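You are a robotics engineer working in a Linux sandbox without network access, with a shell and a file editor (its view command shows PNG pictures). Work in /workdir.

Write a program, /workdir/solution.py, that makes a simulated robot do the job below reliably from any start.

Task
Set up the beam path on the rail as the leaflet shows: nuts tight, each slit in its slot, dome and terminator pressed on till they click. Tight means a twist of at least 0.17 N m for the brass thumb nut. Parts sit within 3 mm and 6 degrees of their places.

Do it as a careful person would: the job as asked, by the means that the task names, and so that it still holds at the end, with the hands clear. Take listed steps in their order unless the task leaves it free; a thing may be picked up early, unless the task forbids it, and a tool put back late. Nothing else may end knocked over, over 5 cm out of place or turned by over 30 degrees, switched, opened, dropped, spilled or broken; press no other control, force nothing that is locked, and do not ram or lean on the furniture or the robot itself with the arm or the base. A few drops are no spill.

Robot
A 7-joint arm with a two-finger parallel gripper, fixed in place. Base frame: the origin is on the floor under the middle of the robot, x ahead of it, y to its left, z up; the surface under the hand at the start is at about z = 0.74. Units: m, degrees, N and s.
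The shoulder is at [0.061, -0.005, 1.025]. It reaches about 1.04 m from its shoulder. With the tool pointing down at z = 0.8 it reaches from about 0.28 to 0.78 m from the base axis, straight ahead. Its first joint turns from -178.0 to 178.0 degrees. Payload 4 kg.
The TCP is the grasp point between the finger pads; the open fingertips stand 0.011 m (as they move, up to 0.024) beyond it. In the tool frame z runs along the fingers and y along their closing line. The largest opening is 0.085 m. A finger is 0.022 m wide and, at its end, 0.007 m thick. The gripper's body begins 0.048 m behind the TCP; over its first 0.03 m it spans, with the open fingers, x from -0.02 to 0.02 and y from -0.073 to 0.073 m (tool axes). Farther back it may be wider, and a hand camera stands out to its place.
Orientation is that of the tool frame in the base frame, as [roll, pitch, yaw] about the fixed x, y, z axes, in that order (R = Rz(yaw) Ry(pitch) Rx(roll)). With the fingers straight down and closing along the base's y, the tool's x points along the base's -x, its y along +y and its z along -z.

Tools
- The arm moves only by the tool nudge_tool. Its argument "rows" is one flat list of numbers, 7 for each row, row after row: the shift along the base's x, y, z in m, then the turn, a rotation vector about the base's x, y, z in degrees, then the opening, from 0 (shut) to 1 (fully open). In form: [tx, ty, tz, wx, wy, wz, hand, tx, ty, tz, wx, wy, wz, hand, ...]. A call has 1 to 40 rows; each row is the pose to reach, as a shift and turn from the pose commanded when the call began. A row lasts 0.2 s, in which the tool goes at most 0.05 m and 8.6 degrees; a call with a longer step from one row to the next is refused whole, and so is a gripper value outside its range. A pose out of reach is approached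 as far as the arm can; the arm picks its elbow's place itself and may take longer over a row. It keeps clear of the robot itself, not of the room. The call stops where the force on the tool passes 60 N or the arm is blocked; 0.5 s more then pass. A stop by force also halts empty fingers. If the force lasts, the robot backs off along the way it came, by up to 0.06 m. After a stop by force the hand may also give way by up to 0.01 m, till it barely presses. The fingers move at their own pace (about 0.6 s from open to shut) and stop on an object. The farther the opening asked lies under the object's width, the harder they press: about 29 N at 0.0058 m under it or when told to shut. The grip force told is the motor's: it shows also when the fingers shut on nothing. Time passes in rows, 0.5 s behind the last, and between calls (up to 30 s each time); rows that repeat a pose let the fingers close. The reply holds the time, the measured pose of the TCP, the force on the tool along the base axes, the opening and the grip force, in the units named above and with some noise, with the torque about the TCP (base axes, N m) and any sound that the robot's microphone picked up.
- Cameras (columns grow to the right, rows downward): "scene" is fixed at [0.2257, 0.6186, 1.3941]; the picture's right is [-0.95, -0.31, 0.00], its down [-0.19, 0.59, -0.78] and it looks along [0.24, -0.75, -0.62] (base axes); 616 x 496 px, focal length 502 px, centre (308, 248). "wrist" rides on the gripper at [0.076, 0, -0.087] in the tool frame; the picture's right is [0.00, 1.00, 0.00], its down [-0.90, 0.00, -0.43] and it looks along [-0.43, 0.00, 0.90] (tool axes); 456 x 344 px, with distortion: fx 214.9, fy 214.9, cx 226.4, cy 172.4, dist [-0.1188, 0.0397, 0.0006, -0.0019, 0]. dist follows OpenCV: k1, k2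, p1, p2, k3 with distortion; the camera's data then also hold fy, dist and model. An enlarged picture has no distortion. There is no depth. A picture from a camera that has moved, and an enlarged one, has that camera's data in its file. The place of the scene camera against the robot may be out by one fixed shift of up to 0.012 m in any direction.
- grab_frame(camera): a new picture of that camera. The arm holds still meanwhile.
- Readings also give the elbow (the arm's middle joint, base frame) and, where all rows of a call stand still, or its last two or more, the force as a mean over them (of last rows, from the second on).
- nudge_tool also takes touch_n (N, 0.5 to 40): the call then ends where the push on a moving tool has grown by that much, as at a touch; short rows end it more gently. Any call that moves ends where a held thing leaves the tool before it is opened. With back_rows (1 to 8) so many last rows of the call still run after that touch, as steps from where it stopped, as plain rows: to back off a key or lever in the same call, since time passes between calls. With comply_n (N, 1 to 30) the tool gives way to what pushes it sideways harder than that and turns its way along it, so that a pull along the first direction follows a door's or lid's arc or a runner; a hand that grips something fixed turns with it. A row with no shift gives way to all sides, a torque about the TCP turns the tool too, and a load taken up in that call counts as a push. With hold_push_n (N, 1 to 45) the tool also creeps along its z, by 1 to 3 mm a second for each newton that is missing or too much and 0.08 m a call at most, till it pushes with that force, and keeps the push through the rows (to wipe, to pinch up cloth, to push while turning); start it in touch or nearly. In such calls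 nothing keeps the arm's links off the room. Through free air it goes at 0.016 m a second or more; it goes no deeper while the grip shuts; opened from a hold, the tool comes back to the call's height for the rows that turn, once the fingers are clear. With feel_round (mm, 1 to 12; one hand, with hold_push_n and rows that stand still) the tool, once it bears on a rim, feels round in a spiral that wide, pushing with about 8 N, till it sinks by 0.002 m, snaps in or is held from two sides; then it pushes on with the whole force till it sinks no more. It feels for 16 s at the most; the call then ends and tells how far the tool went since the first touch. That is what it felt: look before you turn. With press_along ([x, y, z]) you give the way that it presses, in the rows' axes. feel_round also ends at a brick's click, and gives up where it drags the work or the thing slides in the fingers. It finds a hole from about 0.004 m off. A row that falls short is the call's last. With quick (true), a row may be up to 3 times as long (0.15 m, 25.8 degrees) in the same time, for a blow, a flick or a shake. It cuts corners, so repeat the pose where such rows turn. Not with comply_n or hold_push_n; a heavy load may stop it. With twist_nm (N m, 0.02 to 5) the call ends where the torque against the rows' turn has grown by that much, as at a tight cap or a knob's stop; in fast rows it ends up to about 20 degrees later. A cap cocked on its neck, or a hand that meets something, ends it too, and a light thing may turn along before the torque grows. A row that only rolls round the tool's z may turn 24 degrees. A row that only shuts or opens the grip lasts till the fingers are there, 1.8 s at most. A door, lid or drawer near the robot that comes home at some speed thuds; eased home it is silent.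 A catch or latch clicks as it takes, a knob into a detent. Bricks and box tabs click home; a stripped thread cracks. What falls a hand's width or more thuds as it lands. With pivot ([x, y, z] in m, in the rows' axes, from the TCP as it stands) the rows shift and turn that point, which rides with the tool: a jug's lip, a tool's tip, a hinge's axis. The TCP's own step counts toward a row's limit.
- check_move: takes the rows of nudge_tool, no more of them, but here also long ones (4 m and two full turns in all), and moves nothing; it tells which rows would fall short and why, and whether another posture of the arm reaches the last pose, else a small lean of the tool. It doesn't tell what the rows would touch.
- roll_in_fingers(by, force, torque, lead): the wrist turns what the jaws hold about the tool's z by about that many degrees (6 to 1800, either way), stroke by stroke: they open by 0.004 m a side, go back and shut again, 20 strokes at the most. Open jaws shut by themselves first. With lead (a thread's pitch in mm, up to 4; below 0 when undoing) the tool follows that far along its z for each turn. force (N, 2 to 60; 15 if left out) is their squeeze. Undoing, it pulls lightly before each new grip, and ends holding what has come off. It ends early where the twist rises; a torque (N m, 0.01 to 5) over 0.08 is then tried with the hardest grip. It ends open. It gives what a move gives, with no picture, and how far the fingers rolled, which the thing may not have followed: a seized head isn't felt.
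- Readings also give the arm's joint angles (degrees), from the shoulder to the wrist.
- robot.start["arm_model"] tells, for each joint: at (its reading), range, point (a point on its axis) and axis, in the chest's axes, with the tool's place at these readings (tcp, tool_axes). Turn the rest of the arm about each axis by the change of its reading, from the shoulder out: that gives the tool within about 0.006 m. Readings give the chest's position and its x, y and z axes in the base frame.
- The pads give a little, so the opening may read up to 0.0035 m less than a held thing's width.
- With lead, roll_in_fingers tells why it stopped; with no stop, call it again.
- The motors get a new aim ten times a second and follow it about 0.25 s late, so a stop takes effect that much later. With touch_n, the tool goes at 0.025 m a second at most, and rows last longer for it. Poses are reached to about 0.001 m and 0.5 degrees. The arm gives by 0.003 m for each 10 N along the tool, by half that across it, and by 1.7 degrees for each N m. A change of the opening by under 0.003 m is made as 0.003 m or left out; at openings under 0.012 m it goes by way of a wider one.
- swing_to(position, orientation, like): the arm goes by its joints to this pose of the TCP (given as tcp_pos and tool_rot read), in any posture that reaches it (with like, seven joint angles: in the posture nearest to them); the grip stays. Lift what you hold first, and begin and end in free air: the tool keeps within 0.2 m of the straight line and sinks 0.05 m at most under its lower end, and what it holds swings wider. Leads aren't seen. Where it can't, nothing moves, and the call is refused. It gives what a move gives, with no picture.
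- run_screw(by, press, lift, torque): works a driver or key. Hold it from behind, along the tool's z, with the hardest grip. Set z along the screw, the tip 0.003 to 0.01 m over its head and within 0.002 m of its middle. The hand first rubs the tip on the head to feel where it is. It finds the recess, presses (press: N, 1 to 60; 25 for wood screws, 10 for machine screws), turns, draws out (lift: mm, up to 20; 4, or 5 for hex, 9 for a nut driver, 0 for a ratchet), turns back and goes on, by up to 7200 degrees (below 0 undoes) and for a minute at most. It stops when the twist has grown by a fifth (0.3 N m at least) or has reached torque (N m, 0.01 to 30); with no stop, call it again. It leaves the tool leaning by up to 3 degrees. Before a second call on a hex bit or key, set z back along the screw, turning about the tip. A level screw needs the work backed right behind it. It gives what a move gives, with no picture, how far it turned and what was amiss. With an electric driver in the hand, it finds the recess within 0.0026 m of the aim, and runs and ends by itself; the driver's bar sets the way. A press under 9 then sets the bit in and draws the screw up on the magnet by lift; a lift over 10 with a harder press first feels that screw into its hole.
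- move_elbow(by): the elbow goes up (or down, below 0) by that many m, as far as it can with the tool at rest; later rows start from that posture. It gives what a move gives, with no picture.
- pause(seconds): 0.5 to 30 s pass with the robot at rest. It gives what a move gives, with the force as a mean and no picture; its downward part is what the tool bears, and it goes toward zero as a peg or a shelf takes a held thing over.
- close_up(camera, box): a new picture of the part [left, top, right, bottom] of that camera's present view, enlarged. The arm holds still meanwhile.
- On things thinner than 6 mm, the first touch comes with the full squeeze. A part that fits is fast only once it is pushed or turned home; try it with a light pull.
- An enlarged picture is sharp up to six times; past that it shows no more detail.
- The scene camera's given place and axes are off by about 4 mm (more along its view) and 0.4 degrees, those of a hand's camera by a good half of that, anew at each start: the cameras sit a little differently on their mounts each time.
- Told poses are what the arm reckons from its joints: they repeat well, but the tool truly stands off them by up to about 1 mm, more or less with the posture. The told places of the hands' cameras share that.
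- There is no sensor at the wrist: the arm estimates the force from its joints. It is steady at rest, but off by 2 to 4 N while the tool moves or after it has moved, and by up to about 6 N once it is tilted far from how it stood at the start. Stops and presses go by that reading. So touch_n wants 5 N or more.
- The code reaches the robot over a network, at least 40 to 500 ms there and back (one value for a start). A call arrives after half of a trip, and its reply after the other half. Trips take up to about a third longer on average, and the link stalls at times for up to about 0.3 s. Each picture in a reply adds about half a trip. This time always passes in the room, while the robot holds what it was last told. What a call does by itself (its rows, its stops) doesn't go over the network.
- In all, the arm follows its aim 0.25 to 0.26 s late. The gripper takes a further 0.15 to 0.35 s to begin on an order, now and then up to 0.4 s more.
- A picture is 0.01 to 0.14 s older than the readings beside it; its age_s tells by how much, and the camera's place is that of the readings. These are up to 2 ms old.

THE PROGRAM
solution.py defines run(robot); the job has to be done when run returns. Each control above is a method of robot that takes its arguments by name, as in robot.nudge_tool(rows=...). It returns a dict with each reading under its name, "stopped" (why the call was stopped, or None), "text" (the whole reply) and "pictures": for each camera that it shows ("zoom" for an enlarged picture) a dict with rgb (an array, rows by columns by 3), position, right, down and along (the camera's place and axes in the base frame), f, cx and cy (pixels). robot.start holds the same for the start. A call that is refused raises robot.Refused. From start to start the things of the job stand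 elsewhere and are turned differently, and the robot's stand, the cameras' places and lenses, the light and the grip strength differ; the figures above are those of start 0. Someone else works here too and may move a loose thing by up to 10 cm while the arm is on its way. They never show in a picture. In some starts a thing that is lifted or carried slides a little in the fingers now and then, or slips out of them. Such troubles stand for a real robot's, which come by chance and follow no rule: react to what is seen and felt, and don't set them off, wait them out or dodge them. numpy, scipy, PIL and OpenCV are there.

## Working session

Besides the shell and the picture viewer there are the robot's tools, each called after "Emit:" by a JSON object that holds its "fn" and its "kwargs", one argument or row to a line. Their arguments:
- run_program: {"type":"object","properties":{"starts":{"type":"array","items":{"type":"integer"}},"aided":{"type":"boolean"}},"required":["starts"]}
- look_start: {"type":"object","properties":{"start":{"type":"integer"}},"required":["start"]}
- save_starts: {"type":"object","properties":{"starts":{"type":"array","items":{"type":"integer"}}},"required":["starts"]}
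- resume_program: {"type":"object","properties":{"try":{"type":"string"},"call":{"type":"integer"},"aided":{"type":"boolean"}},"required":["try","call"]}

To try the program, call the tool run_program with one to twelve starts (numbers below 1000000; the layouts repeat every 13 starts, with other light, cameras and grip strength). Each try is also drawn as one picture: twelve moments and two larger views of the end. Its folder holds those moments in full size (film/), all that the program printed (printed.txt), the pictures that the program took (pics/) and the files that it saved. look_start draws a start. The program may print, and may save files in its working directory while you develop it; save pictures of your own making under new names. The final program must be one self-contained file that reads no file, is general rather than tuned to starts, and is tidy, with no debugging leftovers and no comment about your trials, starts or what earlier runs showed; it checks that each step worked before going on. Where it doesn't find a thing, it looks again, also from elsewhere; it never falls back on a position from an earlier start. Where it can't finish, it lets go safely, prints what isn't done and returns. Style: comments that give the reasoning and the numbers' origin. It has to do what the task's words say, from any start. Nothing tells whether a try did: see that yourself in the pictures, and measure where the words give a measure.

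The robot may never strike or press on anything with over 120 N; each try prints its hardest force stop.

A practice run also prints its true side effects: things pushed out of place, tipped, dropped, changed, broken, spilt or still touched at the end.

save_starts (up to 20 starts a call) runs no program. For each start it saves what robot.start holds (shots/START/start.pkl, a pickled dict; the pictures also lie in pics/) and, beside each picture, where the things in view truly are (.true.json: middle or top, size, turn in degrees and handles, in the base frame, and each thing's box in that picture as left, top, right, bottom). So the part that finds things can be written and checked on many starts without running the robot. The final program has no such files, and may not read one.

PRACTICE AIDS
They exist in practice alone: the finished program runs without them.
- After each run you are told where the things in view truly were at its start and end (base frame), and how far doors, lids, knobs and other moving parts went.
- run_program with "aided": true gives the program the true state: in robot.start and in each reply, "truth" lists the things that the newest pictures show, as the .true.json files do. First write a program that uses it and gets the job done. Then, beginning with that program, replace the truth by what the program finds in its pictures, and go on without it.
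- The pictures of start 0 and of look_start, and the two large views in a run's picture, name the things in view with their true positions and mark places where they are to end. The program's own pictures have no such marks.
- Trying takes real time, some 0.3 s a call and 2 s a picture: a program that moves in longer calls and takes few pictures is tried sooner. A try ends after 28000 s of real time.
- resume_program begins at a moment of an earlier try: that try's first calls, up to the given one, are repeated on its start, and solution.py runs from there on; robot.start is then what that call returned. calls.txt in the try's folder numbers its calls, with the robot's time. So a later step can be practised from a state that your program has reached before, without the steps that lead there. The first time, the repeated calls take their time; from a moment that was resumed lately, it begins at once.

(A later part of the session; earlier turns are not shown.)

```bash
cd /workdir; ls; ls dev dev/src; wc -l dev/src/*
```

```text
dev
lib.py
pics
runs
shots
solution.py
start0
dev:
build.py
dev.py
dims2.pkl
found0.pkl
found1.pkl
found10.pkl
found11.pkl
found12.pkl
found2.pkl
found3.pkl
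found4.pkl
found5.pkl
found6.pkl
found7.pkl
found8.pkl
found9.pkl
full.py
lay.py
mini.py
mont.py
off.py
pm.py
prof1.py
quick.py
src
src_v0
src_v1
sumlog.py
t1.pkl
t1.py
t10.py
t11.py
t12.py
t13.py
t14.py
t1b.pkl
t1b.py
t1c.pkl
t1c.py
t2.pkl
t2.py
t20.py
t21.py
t3.py
t4.pkl
t4.py
t4b.pkl
t5.py
t6.py
t7.py
t8.py
t9.py
x1.py
x_close.py
x_collect.py
x_sweep.py

dev/src:
a_geom.py
b_models.py
c_view.py
d_find.py
e_arm.py
f_world.py
g_plan.py
h_job.py
   288 dev/src/a_geom.py
   130 dev/src/b_models.py
   280 dev/src/c_view.py
   302 dev/src/d_find.py
   261 dev/src/e_arm.py
   276 dev/src/f_world.py
   175 dev/src/g_plan.py
   455 dev/src/h_job.py
  2167 total
```

```bash
cd /workdir; cat dev/src/a_geom.py dev/src/b_models.py
```

```text
import collections
import copy
import functools
import itertools
import math

import cv2
import numpy as np
from scipy import linalg, ndimage
from scipy.spatial import ConvexHull
from scipy.spatial.transform import Rotation

MM = 0.001
UP = np.array([0.0, 0.0, 1.0])


# ------------------------------------------------------------------ poses (4 x 4, metres)

def unit(v):
    return v / (np.linalg.norm(v, axis=-1, keepdims=True) + 1e-12)


def turn(axis, degrees):
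    return Rotation.from_rotvec(np.radians(degrees) * unit(np.asarray(axis, float))).as_matrix()


def pose(position=(0, 0, 0), rotation=None):
    T = np.eye(4)
    T[:3, 3] = position
    if rotation is not None:
        T[:3, :3] = rotation
    return T


def flat_pose(x, y, z, yaw=0.0):
    return pose((x, y, z), turn(UP, yaw))


def inverse(T):
    return pose(-T[:3, :3].T @ T[:3, 3], T[:3, :3].T)


def apply(T, points):
    return np.asarray(points) @ T[:3, :3].T + T[:3, 3]


def shifted(T, by):
    return pose(T[:3, 3] + by, T[:3, :3])


def backed(tool, by):
    """A tool pose drawn back along its fingers."""
    return shifted(tool, -by * tool[:3, 2])


def from_twist(t):
    return pose(t[:3], Rotation.from_rotvec(t[3:]).as_matrix())


def to_twist(T):
    return np.r_[T[:3, 3], Rotation.from_matrix(T[:3, :3]).as_rotvec()]


def apart(A, B):
    """Distance (m) and angle (degrees) between two poses."""
    twist = to_twist(inverse(A) @ B)
    return np.linalg.norm(twist[:3]), np.degrees(np.linalg.norm(twist[3:]))


def angle_between(a, b):
    return np.degrees(np.arccos(np.clip(np.sum(unit(a) * unit(b), -1), -1, 1)))


def rotation_between(a, b):
    """The shortest rotation that takes direction a to direction b."""
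    axis = np.cross(a, b)
    if np.linalg.norm(axis) < 1e-9:
        axis = np.cross(a, [0.6, 0.8, 0.01])
    return turn(axis, angle_between(a, b))


def heading(v):
    return np.degrees(np.arctan2(v[..., 1], v[..., 0]))


def wrapped(degrees):
    return (degrees + 180.0) % 360.0 - 180.0


# ------------------------------------------------------------------ solid models (drawn in mm)

def block(x0, x1, y0, y1, z0, z1, radius=0.0):
    """Corners of a box whose edges may be rounded."""
    points = []
    for sign in itertools.product((-1, 1), repeat=3):
        corner = np.where(np.array(sign) < 0, (x0, y0, z0), (x1, y1, z1)) - radius * np.array(sign)
        ways = list(itertools.product((0, 1), repeat=3))[1:] if radius else [(1, 1, 1)]
        points += [corner + radius * unit(np.multiply(way, sign) * 1.0) for way in ways]
    return np.array(points)


def circle(radius, z, x=0.0, y=0.0, sides=24):
    a = np.arange(sides) * 2 * np.pi / sides
    return np.c_[x + radius * np.cos(a), y + radius * np.sin(a), np.full(sides, float(z))]


def turned(profile, x=0.0, y=0.0, sides=24):
    """Corners of an upright lathe-turned solid; profile lists (radius, height)."""
    return np.vstack([circle(r, z, x, y, sides) for r, z in profile])


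def oblong(x, y, half_x, half_y, z):
    return np.array([[x + i * half_x, y + j * half_y, z] for i, j in ((-1, -1), (1, -1), (1, 1), (-1, 1))])


def mouth(rim, throat):
    """Lines of a chamfered opening in a top face: its rim, and the throat under the chamfer."""
    return [(rim, UP, 0.0), (throat, None, rim[0, 2] - throat[0, 2])]


class Shape:
    """A rigid thing made of convex solids (colour, corners) with lines and patches drawn on them.

    It keeps what the fits need: face planes for hiding, samples along all edges with the
    normals of the two faces that meet there, and coloured samples of the surface.
    A line is (corners, normal of its face or None for a chamfer's throat, depth under the surface);
    a patch is (colour, corners, normal of its face); a hollow is the corners of a slot or bore.
    """

    def __init__(self, solids, lines=(), spacing=1.5, patches=(), hollows=(), round_about_z=False):
        self.round = round_about_z
        self.spacing = spacing * MM
        self.hollows = [np.unique(ConvexHull(np.multiply(c, MM)).equations.round(7), axis=0) for c in hollows]
        hulls, edges, skin = [], [], []
        for colour, corners in solids:
            corners = np.asarray(corners, float) * MM
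            hull = ConvexHull(corners)
            hulls.append(np.unique(hull.equations.round(7), axis=0))
            for face, others in enumerate(hull.neighbors):
                for k, other in enumerate(others):
                    n1, n2 = hull.equations[face, :3], hull.equations[other, :3]
                    if other > face and n1 @ n2 < 0.9999:
                        a, b = corners[np.delete(hull.simplices[face], k)]
                        edges.append((a, b, n1, n2, n1 @ n2 < 0.85, 0.0))
            skin += [(p, n, colour) for p, n in self._surface(corners, hull)]
        for corners, normal, depth in list(lines) + [(c, n, 0.0) for _, c, n in patches]:
            corners = np.asarray(corners, float) * MM
            for a, b in zip(corners, np.roll(corners, -1, 0)):
                n = unit(unit(np.cross(UP, b - a)) + UP) if normal is None else np.asarray(normal, float)
                edges.append((a, b, n, n, True, depth * MM))
        rows = []
        for a, b, n1, n2, crease, depth in edges:
            length = np.linalg.norm(b - a)
            count = max(1, round(length / self.spacing))
            for s in (np.arange(count) + 0.5) / count:
                rows.append(np.r_[a + s * (b - a), (b - a) / length, n1, n2, crease, depth, length / count / MM])
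        rows = np.array(rows)
        self.points, self.tangents, self.n1, self.n2 = (rows[:, i:i + 3] for i in (0, 3, 6, 9))
        self.crease, self.depth, self.length = rows[:, 12] > 0, rows[:, 13], rows[:, 14]
        self._set_solids([(colour, np.asarray(c, float) * MM) for colour, c in solids], hulls)
        points, normals = np.array([s[0] for s in skin]), np.array([s[1] for s in skin])
        outer = self.distance(points + 0.3 * MM * normals) > 0
        self.skin, self.skin_normals = points[outer], normals[outer]
        self.skin_colours = np.array([s[2] for s in skin], object)[outer]
        for colour, corners, normal in patches:
            slab = ConvexHull(np.vstack([np.add(corners, np.multiply(normal, d)) for d in (-0.5, 0.5)]) * MM).equations
            self.skin_colours[(self.skin @ slab[:, :3].T + slab[:, 3]).max(1) < 0] = colour

    def _set_solids(self, solids, hulls):
        self.solids, self.hulls, self.planes = solids, hulls, np.vstack(hulls)
        self.first_plane = np.cumsum([0] + [len(h) for h in hulls[:-1]])
        self.boxes = np.array([(c.min(0), c.max(0)) for _, c in solids])
        self.corners = np.vstack([c for _, c in solids])
        self.low, self.high = self.corners.min(0), self.corners.max(0)
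        self.centre = (self.low + self.high) / 2
        self.radius = np.linalg.norm(self.corners - self.centre, axis=1).max()

    @staticmethod
    def joined(parts):
        """One shape made of several (shape, pose) pairs."""
        whole = copy.copy(parts[0][0])
        whole.__dict__.pop("probes", None)
        for name in ("points", "skin"):
            setattr(whole, name, np.vstack([apply(T, getattr(s, name)) for s, T in parts]))
        for name in ("tangents", "n1", "n2", "skin_normals"):
            setattr(whole, name, np.vstack([getattr(s, name) @ T[:3, :3].T for s, T in parts]))
        for name in ("crease", "depth", "length", "skin_colours"):
            setattr(whole, name, np.concatenate([getattr(s, name) for s, _ in parts]))
        whole.hollows = [planes @ inverse(T) for s, T in parts for planes in s.hollows]
        whole._set_solids([(colour, apply(T, c)) for s, T in parts for colour, c in s.solids],
                          [planes @ inverse(T) for s, T in parts for planes in s.hulls])
        return whole

    def probes(self):
        """Points for clearance checks: the corners, and edge and surface samples thinned to a grid."""
        points = np.vstack([self.points, self.skin])
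        _, kept = np.unique(np.round(points / max(self.spacing, 3 * MM)), axis=0, return_index=True)
        return np.vstack([self.corners, points[kept]])

    def gap(self, points, most):
        """The least distance of any of the points from the solids, if that is under most."""
        reach = max(most, 0)
        points = points[((points > self.low - reach) & (points < self.high + reach)).all(1)]
        for (low, high), planes in zip(self.boxes, self.hulls) if len(points) else ():
            near = points[((points > low - reach) & (points < high + reach)).all(1)]
            if len(near):
                most = min(most, (near @ planes[:, :3].T + planes[:, 3]).max(1).min())
        return most

    def _surface(self, corners, hull):
        """Evenly spread (point, normal) pairs on a hull, from a low-discrepancy sequence."""
        a, b, c = (corners[hull.simplices[:, i]] for i in range(3))
        area = np.cumsum(np.linalg.norm(np.cross(b - a, c - a), axis=1) / 2)
        count = int(np.clip(area[-1] / (2 * self.spacing) ** 2, 8, 400))
        k = np.arange(count) + 0.5
        face = np.searchsorted(area, k / count * area[-1])
        u, v = np.sqrt(k * 0.7548777 % 1)[:, None], (k * 0.5698403 % 1)[:, None]
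        return zip(a[face] * (1 - u) + b[face] * u * (1 - v) + c[face] * u * v, hull.equations[face, :3])

    def distance(self, points):
        """Signed distance to the nearest face plane: exact over faces, a little short at corners."""
        return np.maximum.reduceat(points @ self.planes[:, :3].T + self.planes[:, 3], self.first_plane, 1).min(1)

    def depth_in(self, points):
        """How deep points lie in the material (below 0: outside), with the hollows taken out."""
        depth = -self.distance(points)
        inside = depth > 0
        for planes in self.hollows if inside.any() else ():
            depth[inside] = np.minimum(depth[inside], (points[inside] @ planes[:, :3].T + planes[:, 3]).max(1))
        return depth

    def hides(self, points, eye, slack=0.2 * MM):
        """Which sight lines from the points to the eye (both in this frame) pass through a solid."""
        ray = eye - points
        to_centre = self.centre - points
        along = np.clip(np.sum(to_centre * ray, 1) / np.sum(ray * ray, 1), 0, 1)
        near = np.linalg.norm(to_centre - along[:, None] * ray, axis=1) < self.radius - min(slack, 0)
        hidden = np.zeros(len(points), bool)
        if near.any():
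            outside = points[near] @ self.planes[:, :3].T + self.planes[:, 3] + slack
            rate = ray[near] @ self.planes[:, :3].T
            t = -outside / np.where(np.abs(rate) < 1e-12, 1e-12, rate)
            enter = np.maximum.reduceat(np.where(rate <= -1e-12, t, 0), self.first_plane, 1)
            leave = np.minimum.reduceat(np.where(rate > -1e-12, t, 1), self.first_plane, 1)
            hidden[near] = (np.maximum(enter, 0) < np.minimum(leave, 1)).any(1)
        return hidden

    def visible_edges(self, eye):
        """Indices of the edge samples that show from the eye, and which of them lie on an outline."""
        ray = unit(eye - self.points)
        f1, f2 = np.sum(ray * self.n1, 1), np.sum(ray * self.n2, 1)
        outline = f1 * f2 < 0
        index = np.flatnonzero(outline | (self.crease & (np.minimum(f1, f2) > 0.12)))
        index = index[~self.hides(self.points[index] + self.depth[index, None] * UP, eye)]
        return index, outline[index]


class Thing:
    """A shape at a pose."""

    def __init__(self, name, shape, T):
        self.name, self.shape, self.T = name, shape, T
        self.likeness = 0.0                 # how well pictures bore the pose out

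    @property
    def centre(self):
        return apply(self.T, self.shape.centre)

    def at(self, T):
        return Thing(self.name, self.shape, T)

    def local(self, points):
        return (np.asarray(points) - self.T[:3, 3]) @ self.T[:3, :3]

    def distance(self, points):
        return self.shape.distance(self.local(points))

    def hides(self, points, eye, slack=0.2 * MM):
        return self.shape.hides(self.local(points), self.local(eye), slack)


def hidden_by(things, points, eye, slack=-0.3 * MM):
    hidden = np.zeros(len(points), bool)
    for thing in things:
        hidden |= thing.hides(points, eye, slack)
    return hidden


# ------------------------------------------------------------------ the hand

def fingertip(opening):
    """How far (mm) the tips stand beyond the TCP: they swing on 57.5 mm links, 11 mm when open."""
    return 11.0 + math.sqrt(57.5 ** 2 - (opening / 2 - 5.5) ** 2) - 44.0


@functools.cache
def hand_shape(opening):
    """The gripper, its camera and the wrist in the tool frame, at an opening in whole mm."""
    h, tip = opening / 2, fingertip(opening)
    links = [  # half width, outline (y, z): pad, its backing, knuckle, inner link, outer link
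        (11.0, [(h, tip), (h + 7, tip), (h + 7, tip - 38), (h, tip - 38)]),
        (9.0, [(h + 7, tip - 9), (h + 14, tip - 12), (h + 14, tip - 40), (h + 7, tip - 40)]),
        (13.5, [(h + 1, tip - 37), (h + 14, tip - 34), (h + 31, tip - 45), (h + 30, tip - 56), (h + 2, tip - 49)]),
        (19.5, [(h + 2, tip - 42), (h + 9, tip - 38), (h + 14, tip - 46), (19, -80), (8, -76)]),
        (19.5, [(h + 19, tip - 50), (h + 27, tip - 45), (h + 32, tip - 51), (60 + h / 4, -86), (56, -96), (28, -88)])]
    solids = [[(x, side * y, z) for x in (-half, half) for y, z in outline]
              for side in (1, -1) for half, outline in links]
    solids += [turned([(36, -62), (44, -80), (44, -140)], sides=12) * [0.88, 1, 1],     # body
               block(62, 96, -15, 15, -125, -91), block(-58, -36, -22, 22, -135, -83),  # camera, plug
               block(30, 75, -47, 47, -185, -146), turned([(41, -140), (48, -350)], sides=12)]
    return Shape([("dark", corners) for corners in solids], spacing=12)


def hand_at(tool, opening):
    return Thing("hand", hand_shape(int(round(opening))), tool)


# ------------------------------------------------------------------ the job's parts
# All sizes are in mm, measured by fitting these models to close pictures from several sides.
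# On the rail and its carriers x runs from the tube to the detector, and y from the studs to the pins.

TABLE = 0.740
STUD_Y, PIN_Y, FOOT = -58.4, 31.1, 8.0
STATIONS = {"silver": -103.1, "stage": -5.8, "teal": 91.6, "detector": 181.6}
SLOTS = (-33.6, -8.5, 15.0, 38.7)           # of the silver holder; the teal one is its mirror image
SOCKET_Y, LAMP_X, RAIL_HEIGHT = 48.1, -192.8, 19.5
WINDOWS = {"orange": 14.0, "red": 0.6, "yellow": 8.0, "blue": 1.0, "green": 6.0, "white": 12.0, "purple": 10.0}


def slit_shape(colour):
    """A steel plate with a dark window, under a coloured cap. The orange cassettes are thicker."""
    plate, cap = (7.95, 8.0) if colour == "orange" else (2.0, 4.5)
    half = WINDOWS[colour] / 2
    window = [[(side * plate, y, 16 + z) for y, z in ((-10, -half), (10, -half), (10, half), (-10, half))] for side in (1, -1)]
    return Shape([(colour, block(-cap, cap, -15, 15, 32.1, 46, 1.3)), ("grey", block(-plate, plate, -14.8, 14.8, 0.2, 32.1))],
                 patches=[("dark" if half > 1 else "grey", w, (side, 0, 0)) for w, side in zip(window, (1, -1))])


def carrier_shape(colour, solids, lines, hollows, foot_end=40.0):
    holes = [(circle(3.7, FOOT, 0, y, 12), UP, 0.0) for y in (STUD_Y, PIN_Y)]
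    return Shape([(colour, block(-13, 13, -70, foot_end, 0, FOOT))] + solids, holes + lines, 3.0, hollows=hollows)


def holder_shape(colour, mirror):
    lines, hollows = [], []
    for k, x in enumerate(np.multiply(SLOTS, mirror)):
        half = 3.7 if k else 9.8
        lines += mouth(oblong(x, 0, half, 16.9, 48), oblong(x, 0, half - 1.2, 15.7, 46.8))
        hollows.append(block(x - half, x + half, -16.9, 16.9, FOOT, 52))
    return carrier_shape(colour, [(colour, block(-48, 48, -22, 22, FOOT, 48))], lines, hollows)


def stage_shape():
    solids = [("bright", turned([(23.7, 19.5), (23.7, 29)], sides=32)), ("bright", turned([(9, FOOT), (9, 19.5)], sides=8)),
              ("bright", block(-8.8, 8.8, SOCKET_Y - 8.8, SOCKET_Y + 8.8, FOOT, 27))]
    lines = (mouth(circle(20.1, 29, sides=32), circle(18.6, 27.5, sides=32))
             + mouth(oblong(0, SOCKET_Y, 6.9, 6.9, 27), oblong(0, SOCKET_Y, 5.9, 5.9, 26)))
    hollows = [turned([(20.1, 22), (20.1, 33)]), block(-6.9, 6.9, SOCKET_Y - 6.9, SOCKET_Y + 6.9, FOOT, 31)]
    return carrier_shape("bright", solids, lines, hollows, foot_end=57.5)


def detector_shape():
    solids = [("grey", block(-20.5, 20, -23, 23, FOOT, 62, 3)), ("grey", block(20, 25.8, -20, 20, 16, 58)),
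              ("grey", turned([(7.9, 62), (7.9, 70)]))]
    return carrier_shape("bright", solids, mouth(circle(5.4, 70), circle(4.4, 69)), [turned([(5.4, 60), (5.4, 74)])])


def rail_shape():
    """Its origin lies in the top face, under the beam."""
    solids = [("dark", block(-217.5, 217.5, -80, 44.5, -16, 0)), ("cream", block(-216.2, -169.8, -30, 30, -4, 70, 5)),
              ("brass", turned([(11, 0), (11, 3), (7, 8)], sides=12)[:, ::-1] + [-170, 0, 35]),
              ("dark", turned([(8.4, 70), (8.4, 76.5), (7, 78)], LAMP_X, 0, 16)),
              ("grey", turned([(4, 78), (4, 83), (1.5, 86)], LAMP_X, 0, 12))]
    for x in STATIONS.values():
        solids += [("grey", turned([(2.7, 0), (2.7, 16), (2, 16.6)], x, STUD_Y, 12)),
                   ("grey", turned([(2.9, 0), (2.9, 7.7), (1.5, 10.2)], x, PIN_Y, 12))]
    return Shape(solids, spacing=4.0)


def tray_shape():
    """The cream tray: two racks, four pegs for the nuts and a ring for the terminator."""
    solids = [("cream", block(-109.8, 109.8, -99.4, 99.4, 0, 8)), ("grey", turned([(8, 8), (8, 15.8)], -30.3, -55.2, 16))]
    solids += [("grey", turned([(2.3, 8), (2.3, 16.7)], -76.2, y, 10)) for y in (-74.3, -24.6, 25.1, 74.8)]
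    lines, hollows = [(circle(4.8, 15.8, -30.3, -55.2, 12), UP, 0.0)], [turned([(4.8, 8), (4.8, 20)], -30.3, -55.2, 12)]
    for x in (26.6, 82.6):
        solids.append(("grey", block(x - 20.9, x + 20.9, -76, 76, 8, 24.5)))
        for y, half in ((59.7, 2.6), (19.9, 8.7), (-19.9, 2.6), (-59.7, 2.6)):
            lines.append((oblong(x, y, 15.7, half, 24.5), UP, 0.0))
            hollows.append(block(x - 15.7, x + 15.7, y - half, y + half, 10, 28))
    return Shape(solids, lines, 3.0, hollows=hollows)


SHAPES = {colour: slit_shape(colour) for colour in WINDOWS}
SHAPES.update(
    silver=holder_shape("bright", 1), teal=holder_shape("teal", -1), stage=stage_shape(), detector=detector_shape(),
    rail=rail_shape(), tray=tray_shape(),
    screen=Shape([("dark", block(-5, 5, -5, 5, 0, 50, 0.8)), ("brass", block(-1.4, 1.4, -62, -5, 33, 49))], spacing=2.0),
    nut=Shape([("brass", turned([(12.4, 5.1), (12.4, 15)], sides=32)), ("brass", turned([(7.3, 0), (7.3, 5.1)]))],
              patches=[("bore", circle(4.2, 15, sides=12), UP), ("bore", circle(4.2, 0, sides=12), -UP)],
              hollows=[turned([(3.5, -3), (3.5, 18)], sides=12)], round_about_z=True),
    powder=Shape([("grey", turned([(17.5, 0), (17.5, 14)], sides=36))], patches=[("pink", circle(11.6, 14), UP)],
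                 round_about_z=True),
    dome=Shape([("amber", turned([(12.4, 0), (12.4, 15.3), (11, 20.9), (6.3, 23.6), (0.5, 24.4)], sides=32))],
               [(circle(9, 0), -UP, 0.0)], hollows=[turned([(9, -3), (9, 20)])], round_about_z=True),
    terminator=Shape([("dark", turned([(7, 6.7), (7.6, 7.3), (7.6, 24), (5.8, 25.8)])),
                      ("brass", turned([(3.2, 0), (3.9, 0.7), (3.9, 6.7)], sides=16))], spacing=1.2, round_about_z=True))

# Things to keep clear of. The cart stands in the bench's notch and the basket at its far end; both
# are drawn in the frame of the cream tray, which is fixed to the bench.
SHAPES.update(
    leaflet=Shape([("white", [(x + d, y, z) for d in (0, 2) for y in (-210.6, 210.6) for x, z in ((0, 0), (148, 265))])], spacing=8),
    mat=Shape([("navy", block(-148.8, 148.8, -90.3, 90.3, 0, 8)), ("grey", block(49, 65, -20, -4, 8, 24))], spacing=6,
              patches=[("bright", oblong(-141, 0, 6, 50, 8), UP)], hollows=[block(50, 64, -19, -5, 8, 28)]),
    easel=Shape([("white", [(x, y, z) for y in (-222, 222) for x, z in ((-12, 0), (143, 280), (175, 280), (260, 0))])], spacing=8),
    cart=Shape([("grey", turned([(14, -30), (14, 160)], 150, -91, 12)), ("grey", block(150, 600, -560, -91, -30, 125))], spacing=8),
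    basket=Shape([("white", block(257, 553, 587, 819, 0, 95))], spacing=8))
```

```bash
cd /workdir; cat dev/src/c_view.py
```

```text
# ------------------------------------------------------------------ pictures and edge fitting

def camera_pose(picture):
    return pose(picture["position"], np.c_[picture["right"], picture["down"], picture["along"]])


class Mount:
    """How a camera truly sits against its told pose (in its own frame), and how it sees the table."""

    def __init__(self, metres, degrees):
        self.error, self.table_colour = np.eye(4), np.full(3, 165.0)
        self.spread = np.r_[[metres] * 3, [np.radians(degrees)] * 3]


class View:
    """One picture as a pinhole image, with the things that ride in front of the lens.

    Pictures from one station share one shift: the error of the arm's told pose there.
    """

    def __init__(self, picture, mount, hand=(), shift=None):
        self.mount, self.hand, self.shift = mount, list(hand), np.zeros(3) if shift is None else shift
        self.told = camera_pose(picture)
        # The told centre counts from the picture's corner; OpenCV counts from the first pixel's middle.
        self.f, self.c = float(picture["f"]), np.array([picture["cx"], picture["cy"]]) - 0.5
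        self.rgb = np.ascontiguousarray(picture["rgb"])
        self.size = np.array(self.rgb.shape[1::-1])
        self.dist = picture.get("dist")
        if self.dist is not None:
            K = np.array([[self.f, 0, self.c[0]], [0, picture.get("fy", self.f), self.c[1]], [0, 0, 1]])
            self.rgb = cv2.undistort(self.rgb, K, np.asarray(self.dist, float))
        self._gradient, self._colours = None, {}

    @property
    def T(self):
        return shifted(self.told @ self.mount.error, self.shift)

    @property
    def eye(self):
        return self.T[:3, 3]

    def project(self, points):
        T = self.T
        q = (np.asarray(points) - T[:3, 3]) @ T[:3, :3]
        return q[..., :2] / np.maximum(q[..., 2:], 1e-3) * self.f + self.c

    def rays(self, pixels):
        xy = (np.asarray(pixels, float) - self.c) / self.f
        return unit(np.concatenate([xy, np.ones(xy.shape[:-1] + (1,))], -1)) @ self.T[:3, :3].T

    def on_level(self, pixels, z):
        rays = self.rays(pixels)
        return self.eye + rays * (z - self.eye[2]) / np.minimum(rays[..., 2:], -1e-3)

    def inside(self, pixels, border=2):
        return np.all((pixels >= border) & (pixels <= self.size - 1 - border), -1)

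    def pixel_size(self, point):
        return abs((point - self.eye) @ self.T[:3, 2]) / self.f

    def may_show(self, thing):
        middle, corner = self.rays([self.size / 2, (0, 0)])
        to_thing = thing.centre - self.eye
        half_width = np.degrees(np.arcsin(min(1.0, thing.shape.radius / np.linalg.norm(to_thing))))
        return half_width >= 90 or angle_between(middle, to_thing) < half_width + 1.2 * angle_between(middle, corner)

    def shows(self, point, border=0.0):
        point = np.asarray(point)
        return bool(self.inside(self.project(point), border / self.pixel_size(point))
                    and not hidden_by(self.hand, point[None], self.eye)[0])

    @property
    def gradient(self):
        if self._gradient is None:
            smooth = cv2.GaussianBlur(self.rgb.astype(np.float32), (0, 0), 0.8)
            self._gradient = [cv2.Sobel(smooth, cv2.CV_32F, *d, scale=0.125) for d in ((1, 0), (0, 1))]
        return self._gradient

    def edge_strength(self, pixels, normals):
        """Colour change across a line at these pixels, less the change along it (levels a pixel)."""
        gx, gy = (sample(g, pixels) for g in self.gradient)
        nx, ny = normals[..., :1], normals[..., 1:]
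        across, along = gx * nx + gy * ny, gy * nx - gx * ny
        return np.sqrt(np.maximum(np.mean(across * across - along * along, -1), 0))

    def covered_by(self, things, margin=0):
        """Mask of the pixels that these things cover, widened by a margin in pixels."""
        mask = np.zeros(self.rgb.shape[:2], np.uint8)
        for thing in things:
            for _, corners in thing.shape.solids:
                corners = apply(thing.T, corners)
                if ((corners - self.eye) @ self.T[:3, 2]).min() > 0.005:
                    cv2.fillConvexPoly(mask, cv2.convexHull(np.round(self.project(corners)).astype(np.int32)), 1)
        return cv2.dilate(mask, np.ones((2 * margin + 1,) * 2, np.uint8)) > 0

    def colour(self, name):
        """How well each pixel fits a named colour, 0 to 1; "clear" marks what the hand doesn't cover."""
        if not self._colours:
            # Balancing on the table (a faintly green grey) takes out the light's and camera's cast.
            gain = np.float32([0.60, 0.62, 0.61] / self.mount.table_colour)
            self._colours["rgb"] = cv2.GaussianBlur(self.rgb.astype(np.float32), (0, 0), 0.9) * gain
            self._colours["hsv"] = cv2.cvtColor(self._colours["rgb"], cv2.COLOR_RGB2HSV)
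            self._colours["clear"] = np.float32(~self.covered_by(self.hand, 2))
        if name not in self._colours:
            fits = colour_fit(name, self._colours["rgb"], self._colours["hsv"])
            self._colours[name] = np.float32(fits * self._colours["clear"])
        return self._colours[name]


# Hue (degrees) and saturation ranges, read off balanced pictures of the parts. The dome is "amber".
HUES = {"pink": (331, 351, 0.19, 0.48), "red": (354, 371, 0.42, 1.1), "orange": (13, 25, 0.45, 1.1),
        "amber": (25, 35, 0.48, 1.1), "brass": (35, 44.5, 0.34, 0.84), "yellow": (42.5, 50, 0.64, 1.1),
        "green": (108, 148, 0.3, 1.1), "teal": (165, 200, 0.3, 1.1), "blue": (212, 234, 0.42, 1.1),
        "purple": (252, 282, 0.25, 1.1), "cream": (36, 62, 0.085, 0.26), "navy": (197, 229, 0.11, 0.33)}


def within(values, low, high, soft):
    return np.clip(np.minimum(values - low, high - values) / soft + 0.5, 0, 1)


def colour_fit(name, rgb, hsv):
    hue, saturation, value = np.moveaxis(hsv, -1, 0)
    if name == "dark":                      # the table's value is 0.62
        return within(value, -1, 0.27, 0.12) * within(saturation * value, -1, 0.06, 0.04)
    if name == "grey":
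        return within(saturation * value, -1, 0.15, 0.06)
    if name == "white":                     # ivory: warmer than the table, paler than the tray
        red, green, blue = np.moveaxis(cv2.GaussianBlur(rgb, (0, 0), 1.2) + 1e-3, -1, 0)
        return within(red / green, 0.988, 1.07, 0.016) * within(blue / green, 0.92, 0.995, 0.025) * within(value, 0.48, 9, 0.36)
    if name == "bright":                    # bare metal, which may mirror anything pale
        return within(saturation * value, -1, 0.15, 0.06) * within(value, 0.36, 9, 0.2)
    if name == "table":
        return within(saturation, -1, 0.1, 0.03) * within(value, 0.48, 0.74, 0.06)
    if name == "bore":
        return within(value, -1, 0.36, 0.2)
    low, high, pale, strong = HUES[name]
    fits = within(wrapped(hue - (low + high) / 2), (low - high) / 2, (high - low) / 2, 2.5)
    fits = fits * within(saturation, pale, strong, min(pale / 2, 0.1)) * within(value, 0.1, 9, 0.08)
    if name == "brass":                     # where it glares, red clips and the hue turns to lemon
        fits = np.maximum(fits, within(hue, 42, 72, 3) * within(saturation, 0.25, 0.64, 0.08) * within(value, 0.72, 9, 0.1))
    return fits


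def sample(image, pixels):
    """Bilinear samples of an image at pixel positions of any array shape."""
    flat = np.asarray(pixels, np.float32).reshape(-1, 2)
    rows = -(-len(flat) // 256)
    padded = np.zeros((max(rows, 1) * 256, 2), np.float32)
    padded[:len(flat)] = flat
    values = cv2.remap(image, padded.reshape(-1, 256, 2), None, cv2.INTER_LINEAR, borderMode=cv2.BORDER_REPLICATE)
    return values.reshape((-1,) + image.shape[2:])[:len(flat)].reshape(np.shape(pixels)[:-1] + image.shape[2:])


def saturate(strength):
    """0 to 1: an edge of 3 levels a pixel stands clear of the cameras' grain (about 1)."""
    return strength ** 2 / (strength ** 2 + 9.0)


class Trace:
    """The edges of a thing that one view shows, and where the picture has them."""

    def __init__(self, thing, view, others=(), most=500):
        self.thing, self.view, shape = thing, view, thing.shape
        self.index = np.zeros(0, int)
        if not view.may_show(thing):
            return
        index, _ = shape.visible_edges(thing.local(view.eye))
        points = apply(thing.T, shape.points[index])
        seen = view.inside(view.project(points), 4)
        index, points = index[seen], points[seen]
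        stride = max(1, len(index) // most)
        index, points = index[::stride], points[::stride]
        hidden = hidden_by(others, points, view.eye, 0.4 * MM) | hidden_by(view.hand, points, view.eye)
        self.index = index[~hidden]
        self.stride = stride

    def place(self):
        shape, T = self.thing.shape, self.thing.T
        self.points = apply(T, shape.points[self.index])
        self.pixels = self.view.project(self.points)
        step = self.view.project(self.points + 1e-4 * shape.tangents[self.index] @ T[:3, :3].T) - self.pixels
        self.scale = self.view.pixel_size(self.points.mean(0))
        self.normals = unit(step[:, ::-1] * [1, -1])
        # An edge counts by the length (mm) that it has in the picture, so one seen end-on hardly counts.
        self.length = shape.length[self.index] * self.stride * np.linalg.norm(step, axis=1) * self.scale / 1e-4

    def measure(self, reach):
        """Offsets (pixels) to the likeliest edge within reach (m) of each sample, and their weights."""
        self.place()
        reach = max(reach / self.scale, 1.3)
        steps = np.arange(-math.ceil(2 * reach) - 1, math.ceil(2 * reach) + 2.0)
        line = self.pixels[:, None] + steps[:, None] * self.normals[:, None]
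        g = self.view.edge_strength(line, self.normals[:, None]) * self.view.inside(line, 1)
        left, mid, right = g[:, :-2], g[:, 1:-1], g[:, 2:]
        peak = (mid > left) & (mid >= right)
        offset = steps[1:-1] + np.clip(0.5 * (left - right) / np.minimum(left - 2 * mid + right, -1e-6), -0.5, 0.5)
        nearness = np.exp(-0.5 * (offset / reach) ** 2)
        best = np.argmax(peak * saturate(mid) * (mid + 1) ** 0.3 * nearness, 1)
        rows = np.arange(len(best))
        self.offset = offset[rows, best]
        self.found = (peak * saturate(mid) * nearness)[rows, best]
        self.reach = reach


def traces_of(thing, views, others=(), most=500):
    others = [o for o in others if o is not thing]
    return [t for t in (Trace(thing, view, others, most) for view in views) if len(t.index) >= 6]


def edge_support(thing, views, others=(), reach=0.35 * MM, level_only=False):
    """The share of the thing's expected edges (or of those level in the picture) that do show, and their length in mm."""
    found = total = 0.0
    for trace in traces_of(thing, views, others):
        trace.measure(reach)
        length = trace.length * (trace.normals[:, 1] ** 2 if level_only else 1)
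        found, total = found + trace.found @ length, total + length.sum()
    return found / max(total, 1e-9), total


class Tether:
    """Holds a thing to its present pose in a fit, by standard deviations (mm, degrees) along and
    about the axes of a frame; unless given, these are the base's axes through the thing's middle."""

    def __init__(self, thing, shift, degrees, frame=None):
        self.thing, self.prior = thing, thing.T.copy()
        T = inverse(pose(thing.centre) if frame is None else frame) @ thing.T
        R = T[:3, :3]
        moves = np.block([[R, np.cross(T[:3, 3], R.T).T], [np.zeros((3, 3)), R]])
        moves /= np.r_[np.broadcast_to(shift, 3) * MM, np.radians(np.broadcast_to(degrees, 3))][:, None]
        self.stiffness = moves.T @ moves


def fit(tethers, views, reaches, others=(), mounts=(), most=500):
    """Move tethered things (and camera mounts) till their edges lie on the pictures' edges.

    Robust Gauss-Newton, two steps for each search reach (mm). The arm's told pose errs by some
    tenths of a millimetre with the posture, so while a mount is fitted, every station that
    pictures were taken from may shift by that much as well.
    """
    things = [tether.thing for tether in tethers]
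    stations = list({id(view.shift): view.shift for view in views}.values()) if mounts else []
    first_mount, first_station = 6 * len(things), 6 * (len(things) + len(mounts))
    size = first_station + 3 * len(stations)
    stiffness = linalg.block_diag(*[t.stiffness for t in tethers], *[np.diag(m.spread ** -2.0) for m in mounts],
                                  *[np.eye(3) / (0.4 * MM) ** 2] * len(stations))
    for reach in reaches:
        traces = [(k, trace) for k, thing in enumerate(things)
                  for trace in traces_of(thing, views, list(others) + list(things), most)]
        for _ in range(2):
            away = [to_twist(inverse(t.prior) @ t.thing.T) for t in tethers]
            away = np.concatenate(away + [to_twist(m.error) for m in mounts] + stations)
            H, b = stiffness.copy(), -stiffness @ away
            for k, trace in traces:
                trace.measure(reach * MM)
                view, T = trace.view, trace.view.T
                q = (trace.points - T[:3, 3]) @ T[:3, :3]
                n = trace.normals
                in_camera = np.c_[n, -np.sum(n * q[:, :2], 1) / q[:, 2]] * (view.f / q[:, 2:])
                in_base = in_camera @ T[:3, :3].T
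                in_thing = in_base @ things[k].T[:3, :3]
                J = np.zeros((len(q), size))
                J[:, 6 * k:6 * k + 6] = np.c_[in_thing, np.cross(things[k].shape.points[trace.index], in_thing)]
                if view.mount in mounts:
                    i = first_mount + 6 * list(mounts).index(view.mount)
                    J[:, i:i + 6] = -np.c_[in_camera, np.cross(q, in_camera)]
                    i = first_station + 3 * [id(s) for s in stations].index(id(view.shift))
                    J[:, i:i + 3] = -in_base
                # Errors along an edge go together: 4 mm count as one reading, a picture as 15 at most.
                weight = trace.found * trace.length / 4.0
                weight = weight / (1 + weight.sum() / 15.0) / (0.6 * trace.reach) ** 2
                H += J.T @ (J * weight[:, None])
                b += J.T @ (weight * trace.offset)
            step = np.linalg.solve(H, b)
            for k, thing in enumerate(things):
                thing.T = thing.T @ from_twist(step[6 * k:6 * k + 6])
            for k, mount in enumerate(mounts):
                mount.error = mount.error @ from_twist(step[first_mount + 6 * k:first_mount + 6 * k + 6])
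            for k, shift in enumerate(stations):
                shift += step[first_station + 3 * k:first_station + 3 * k + 3]
```

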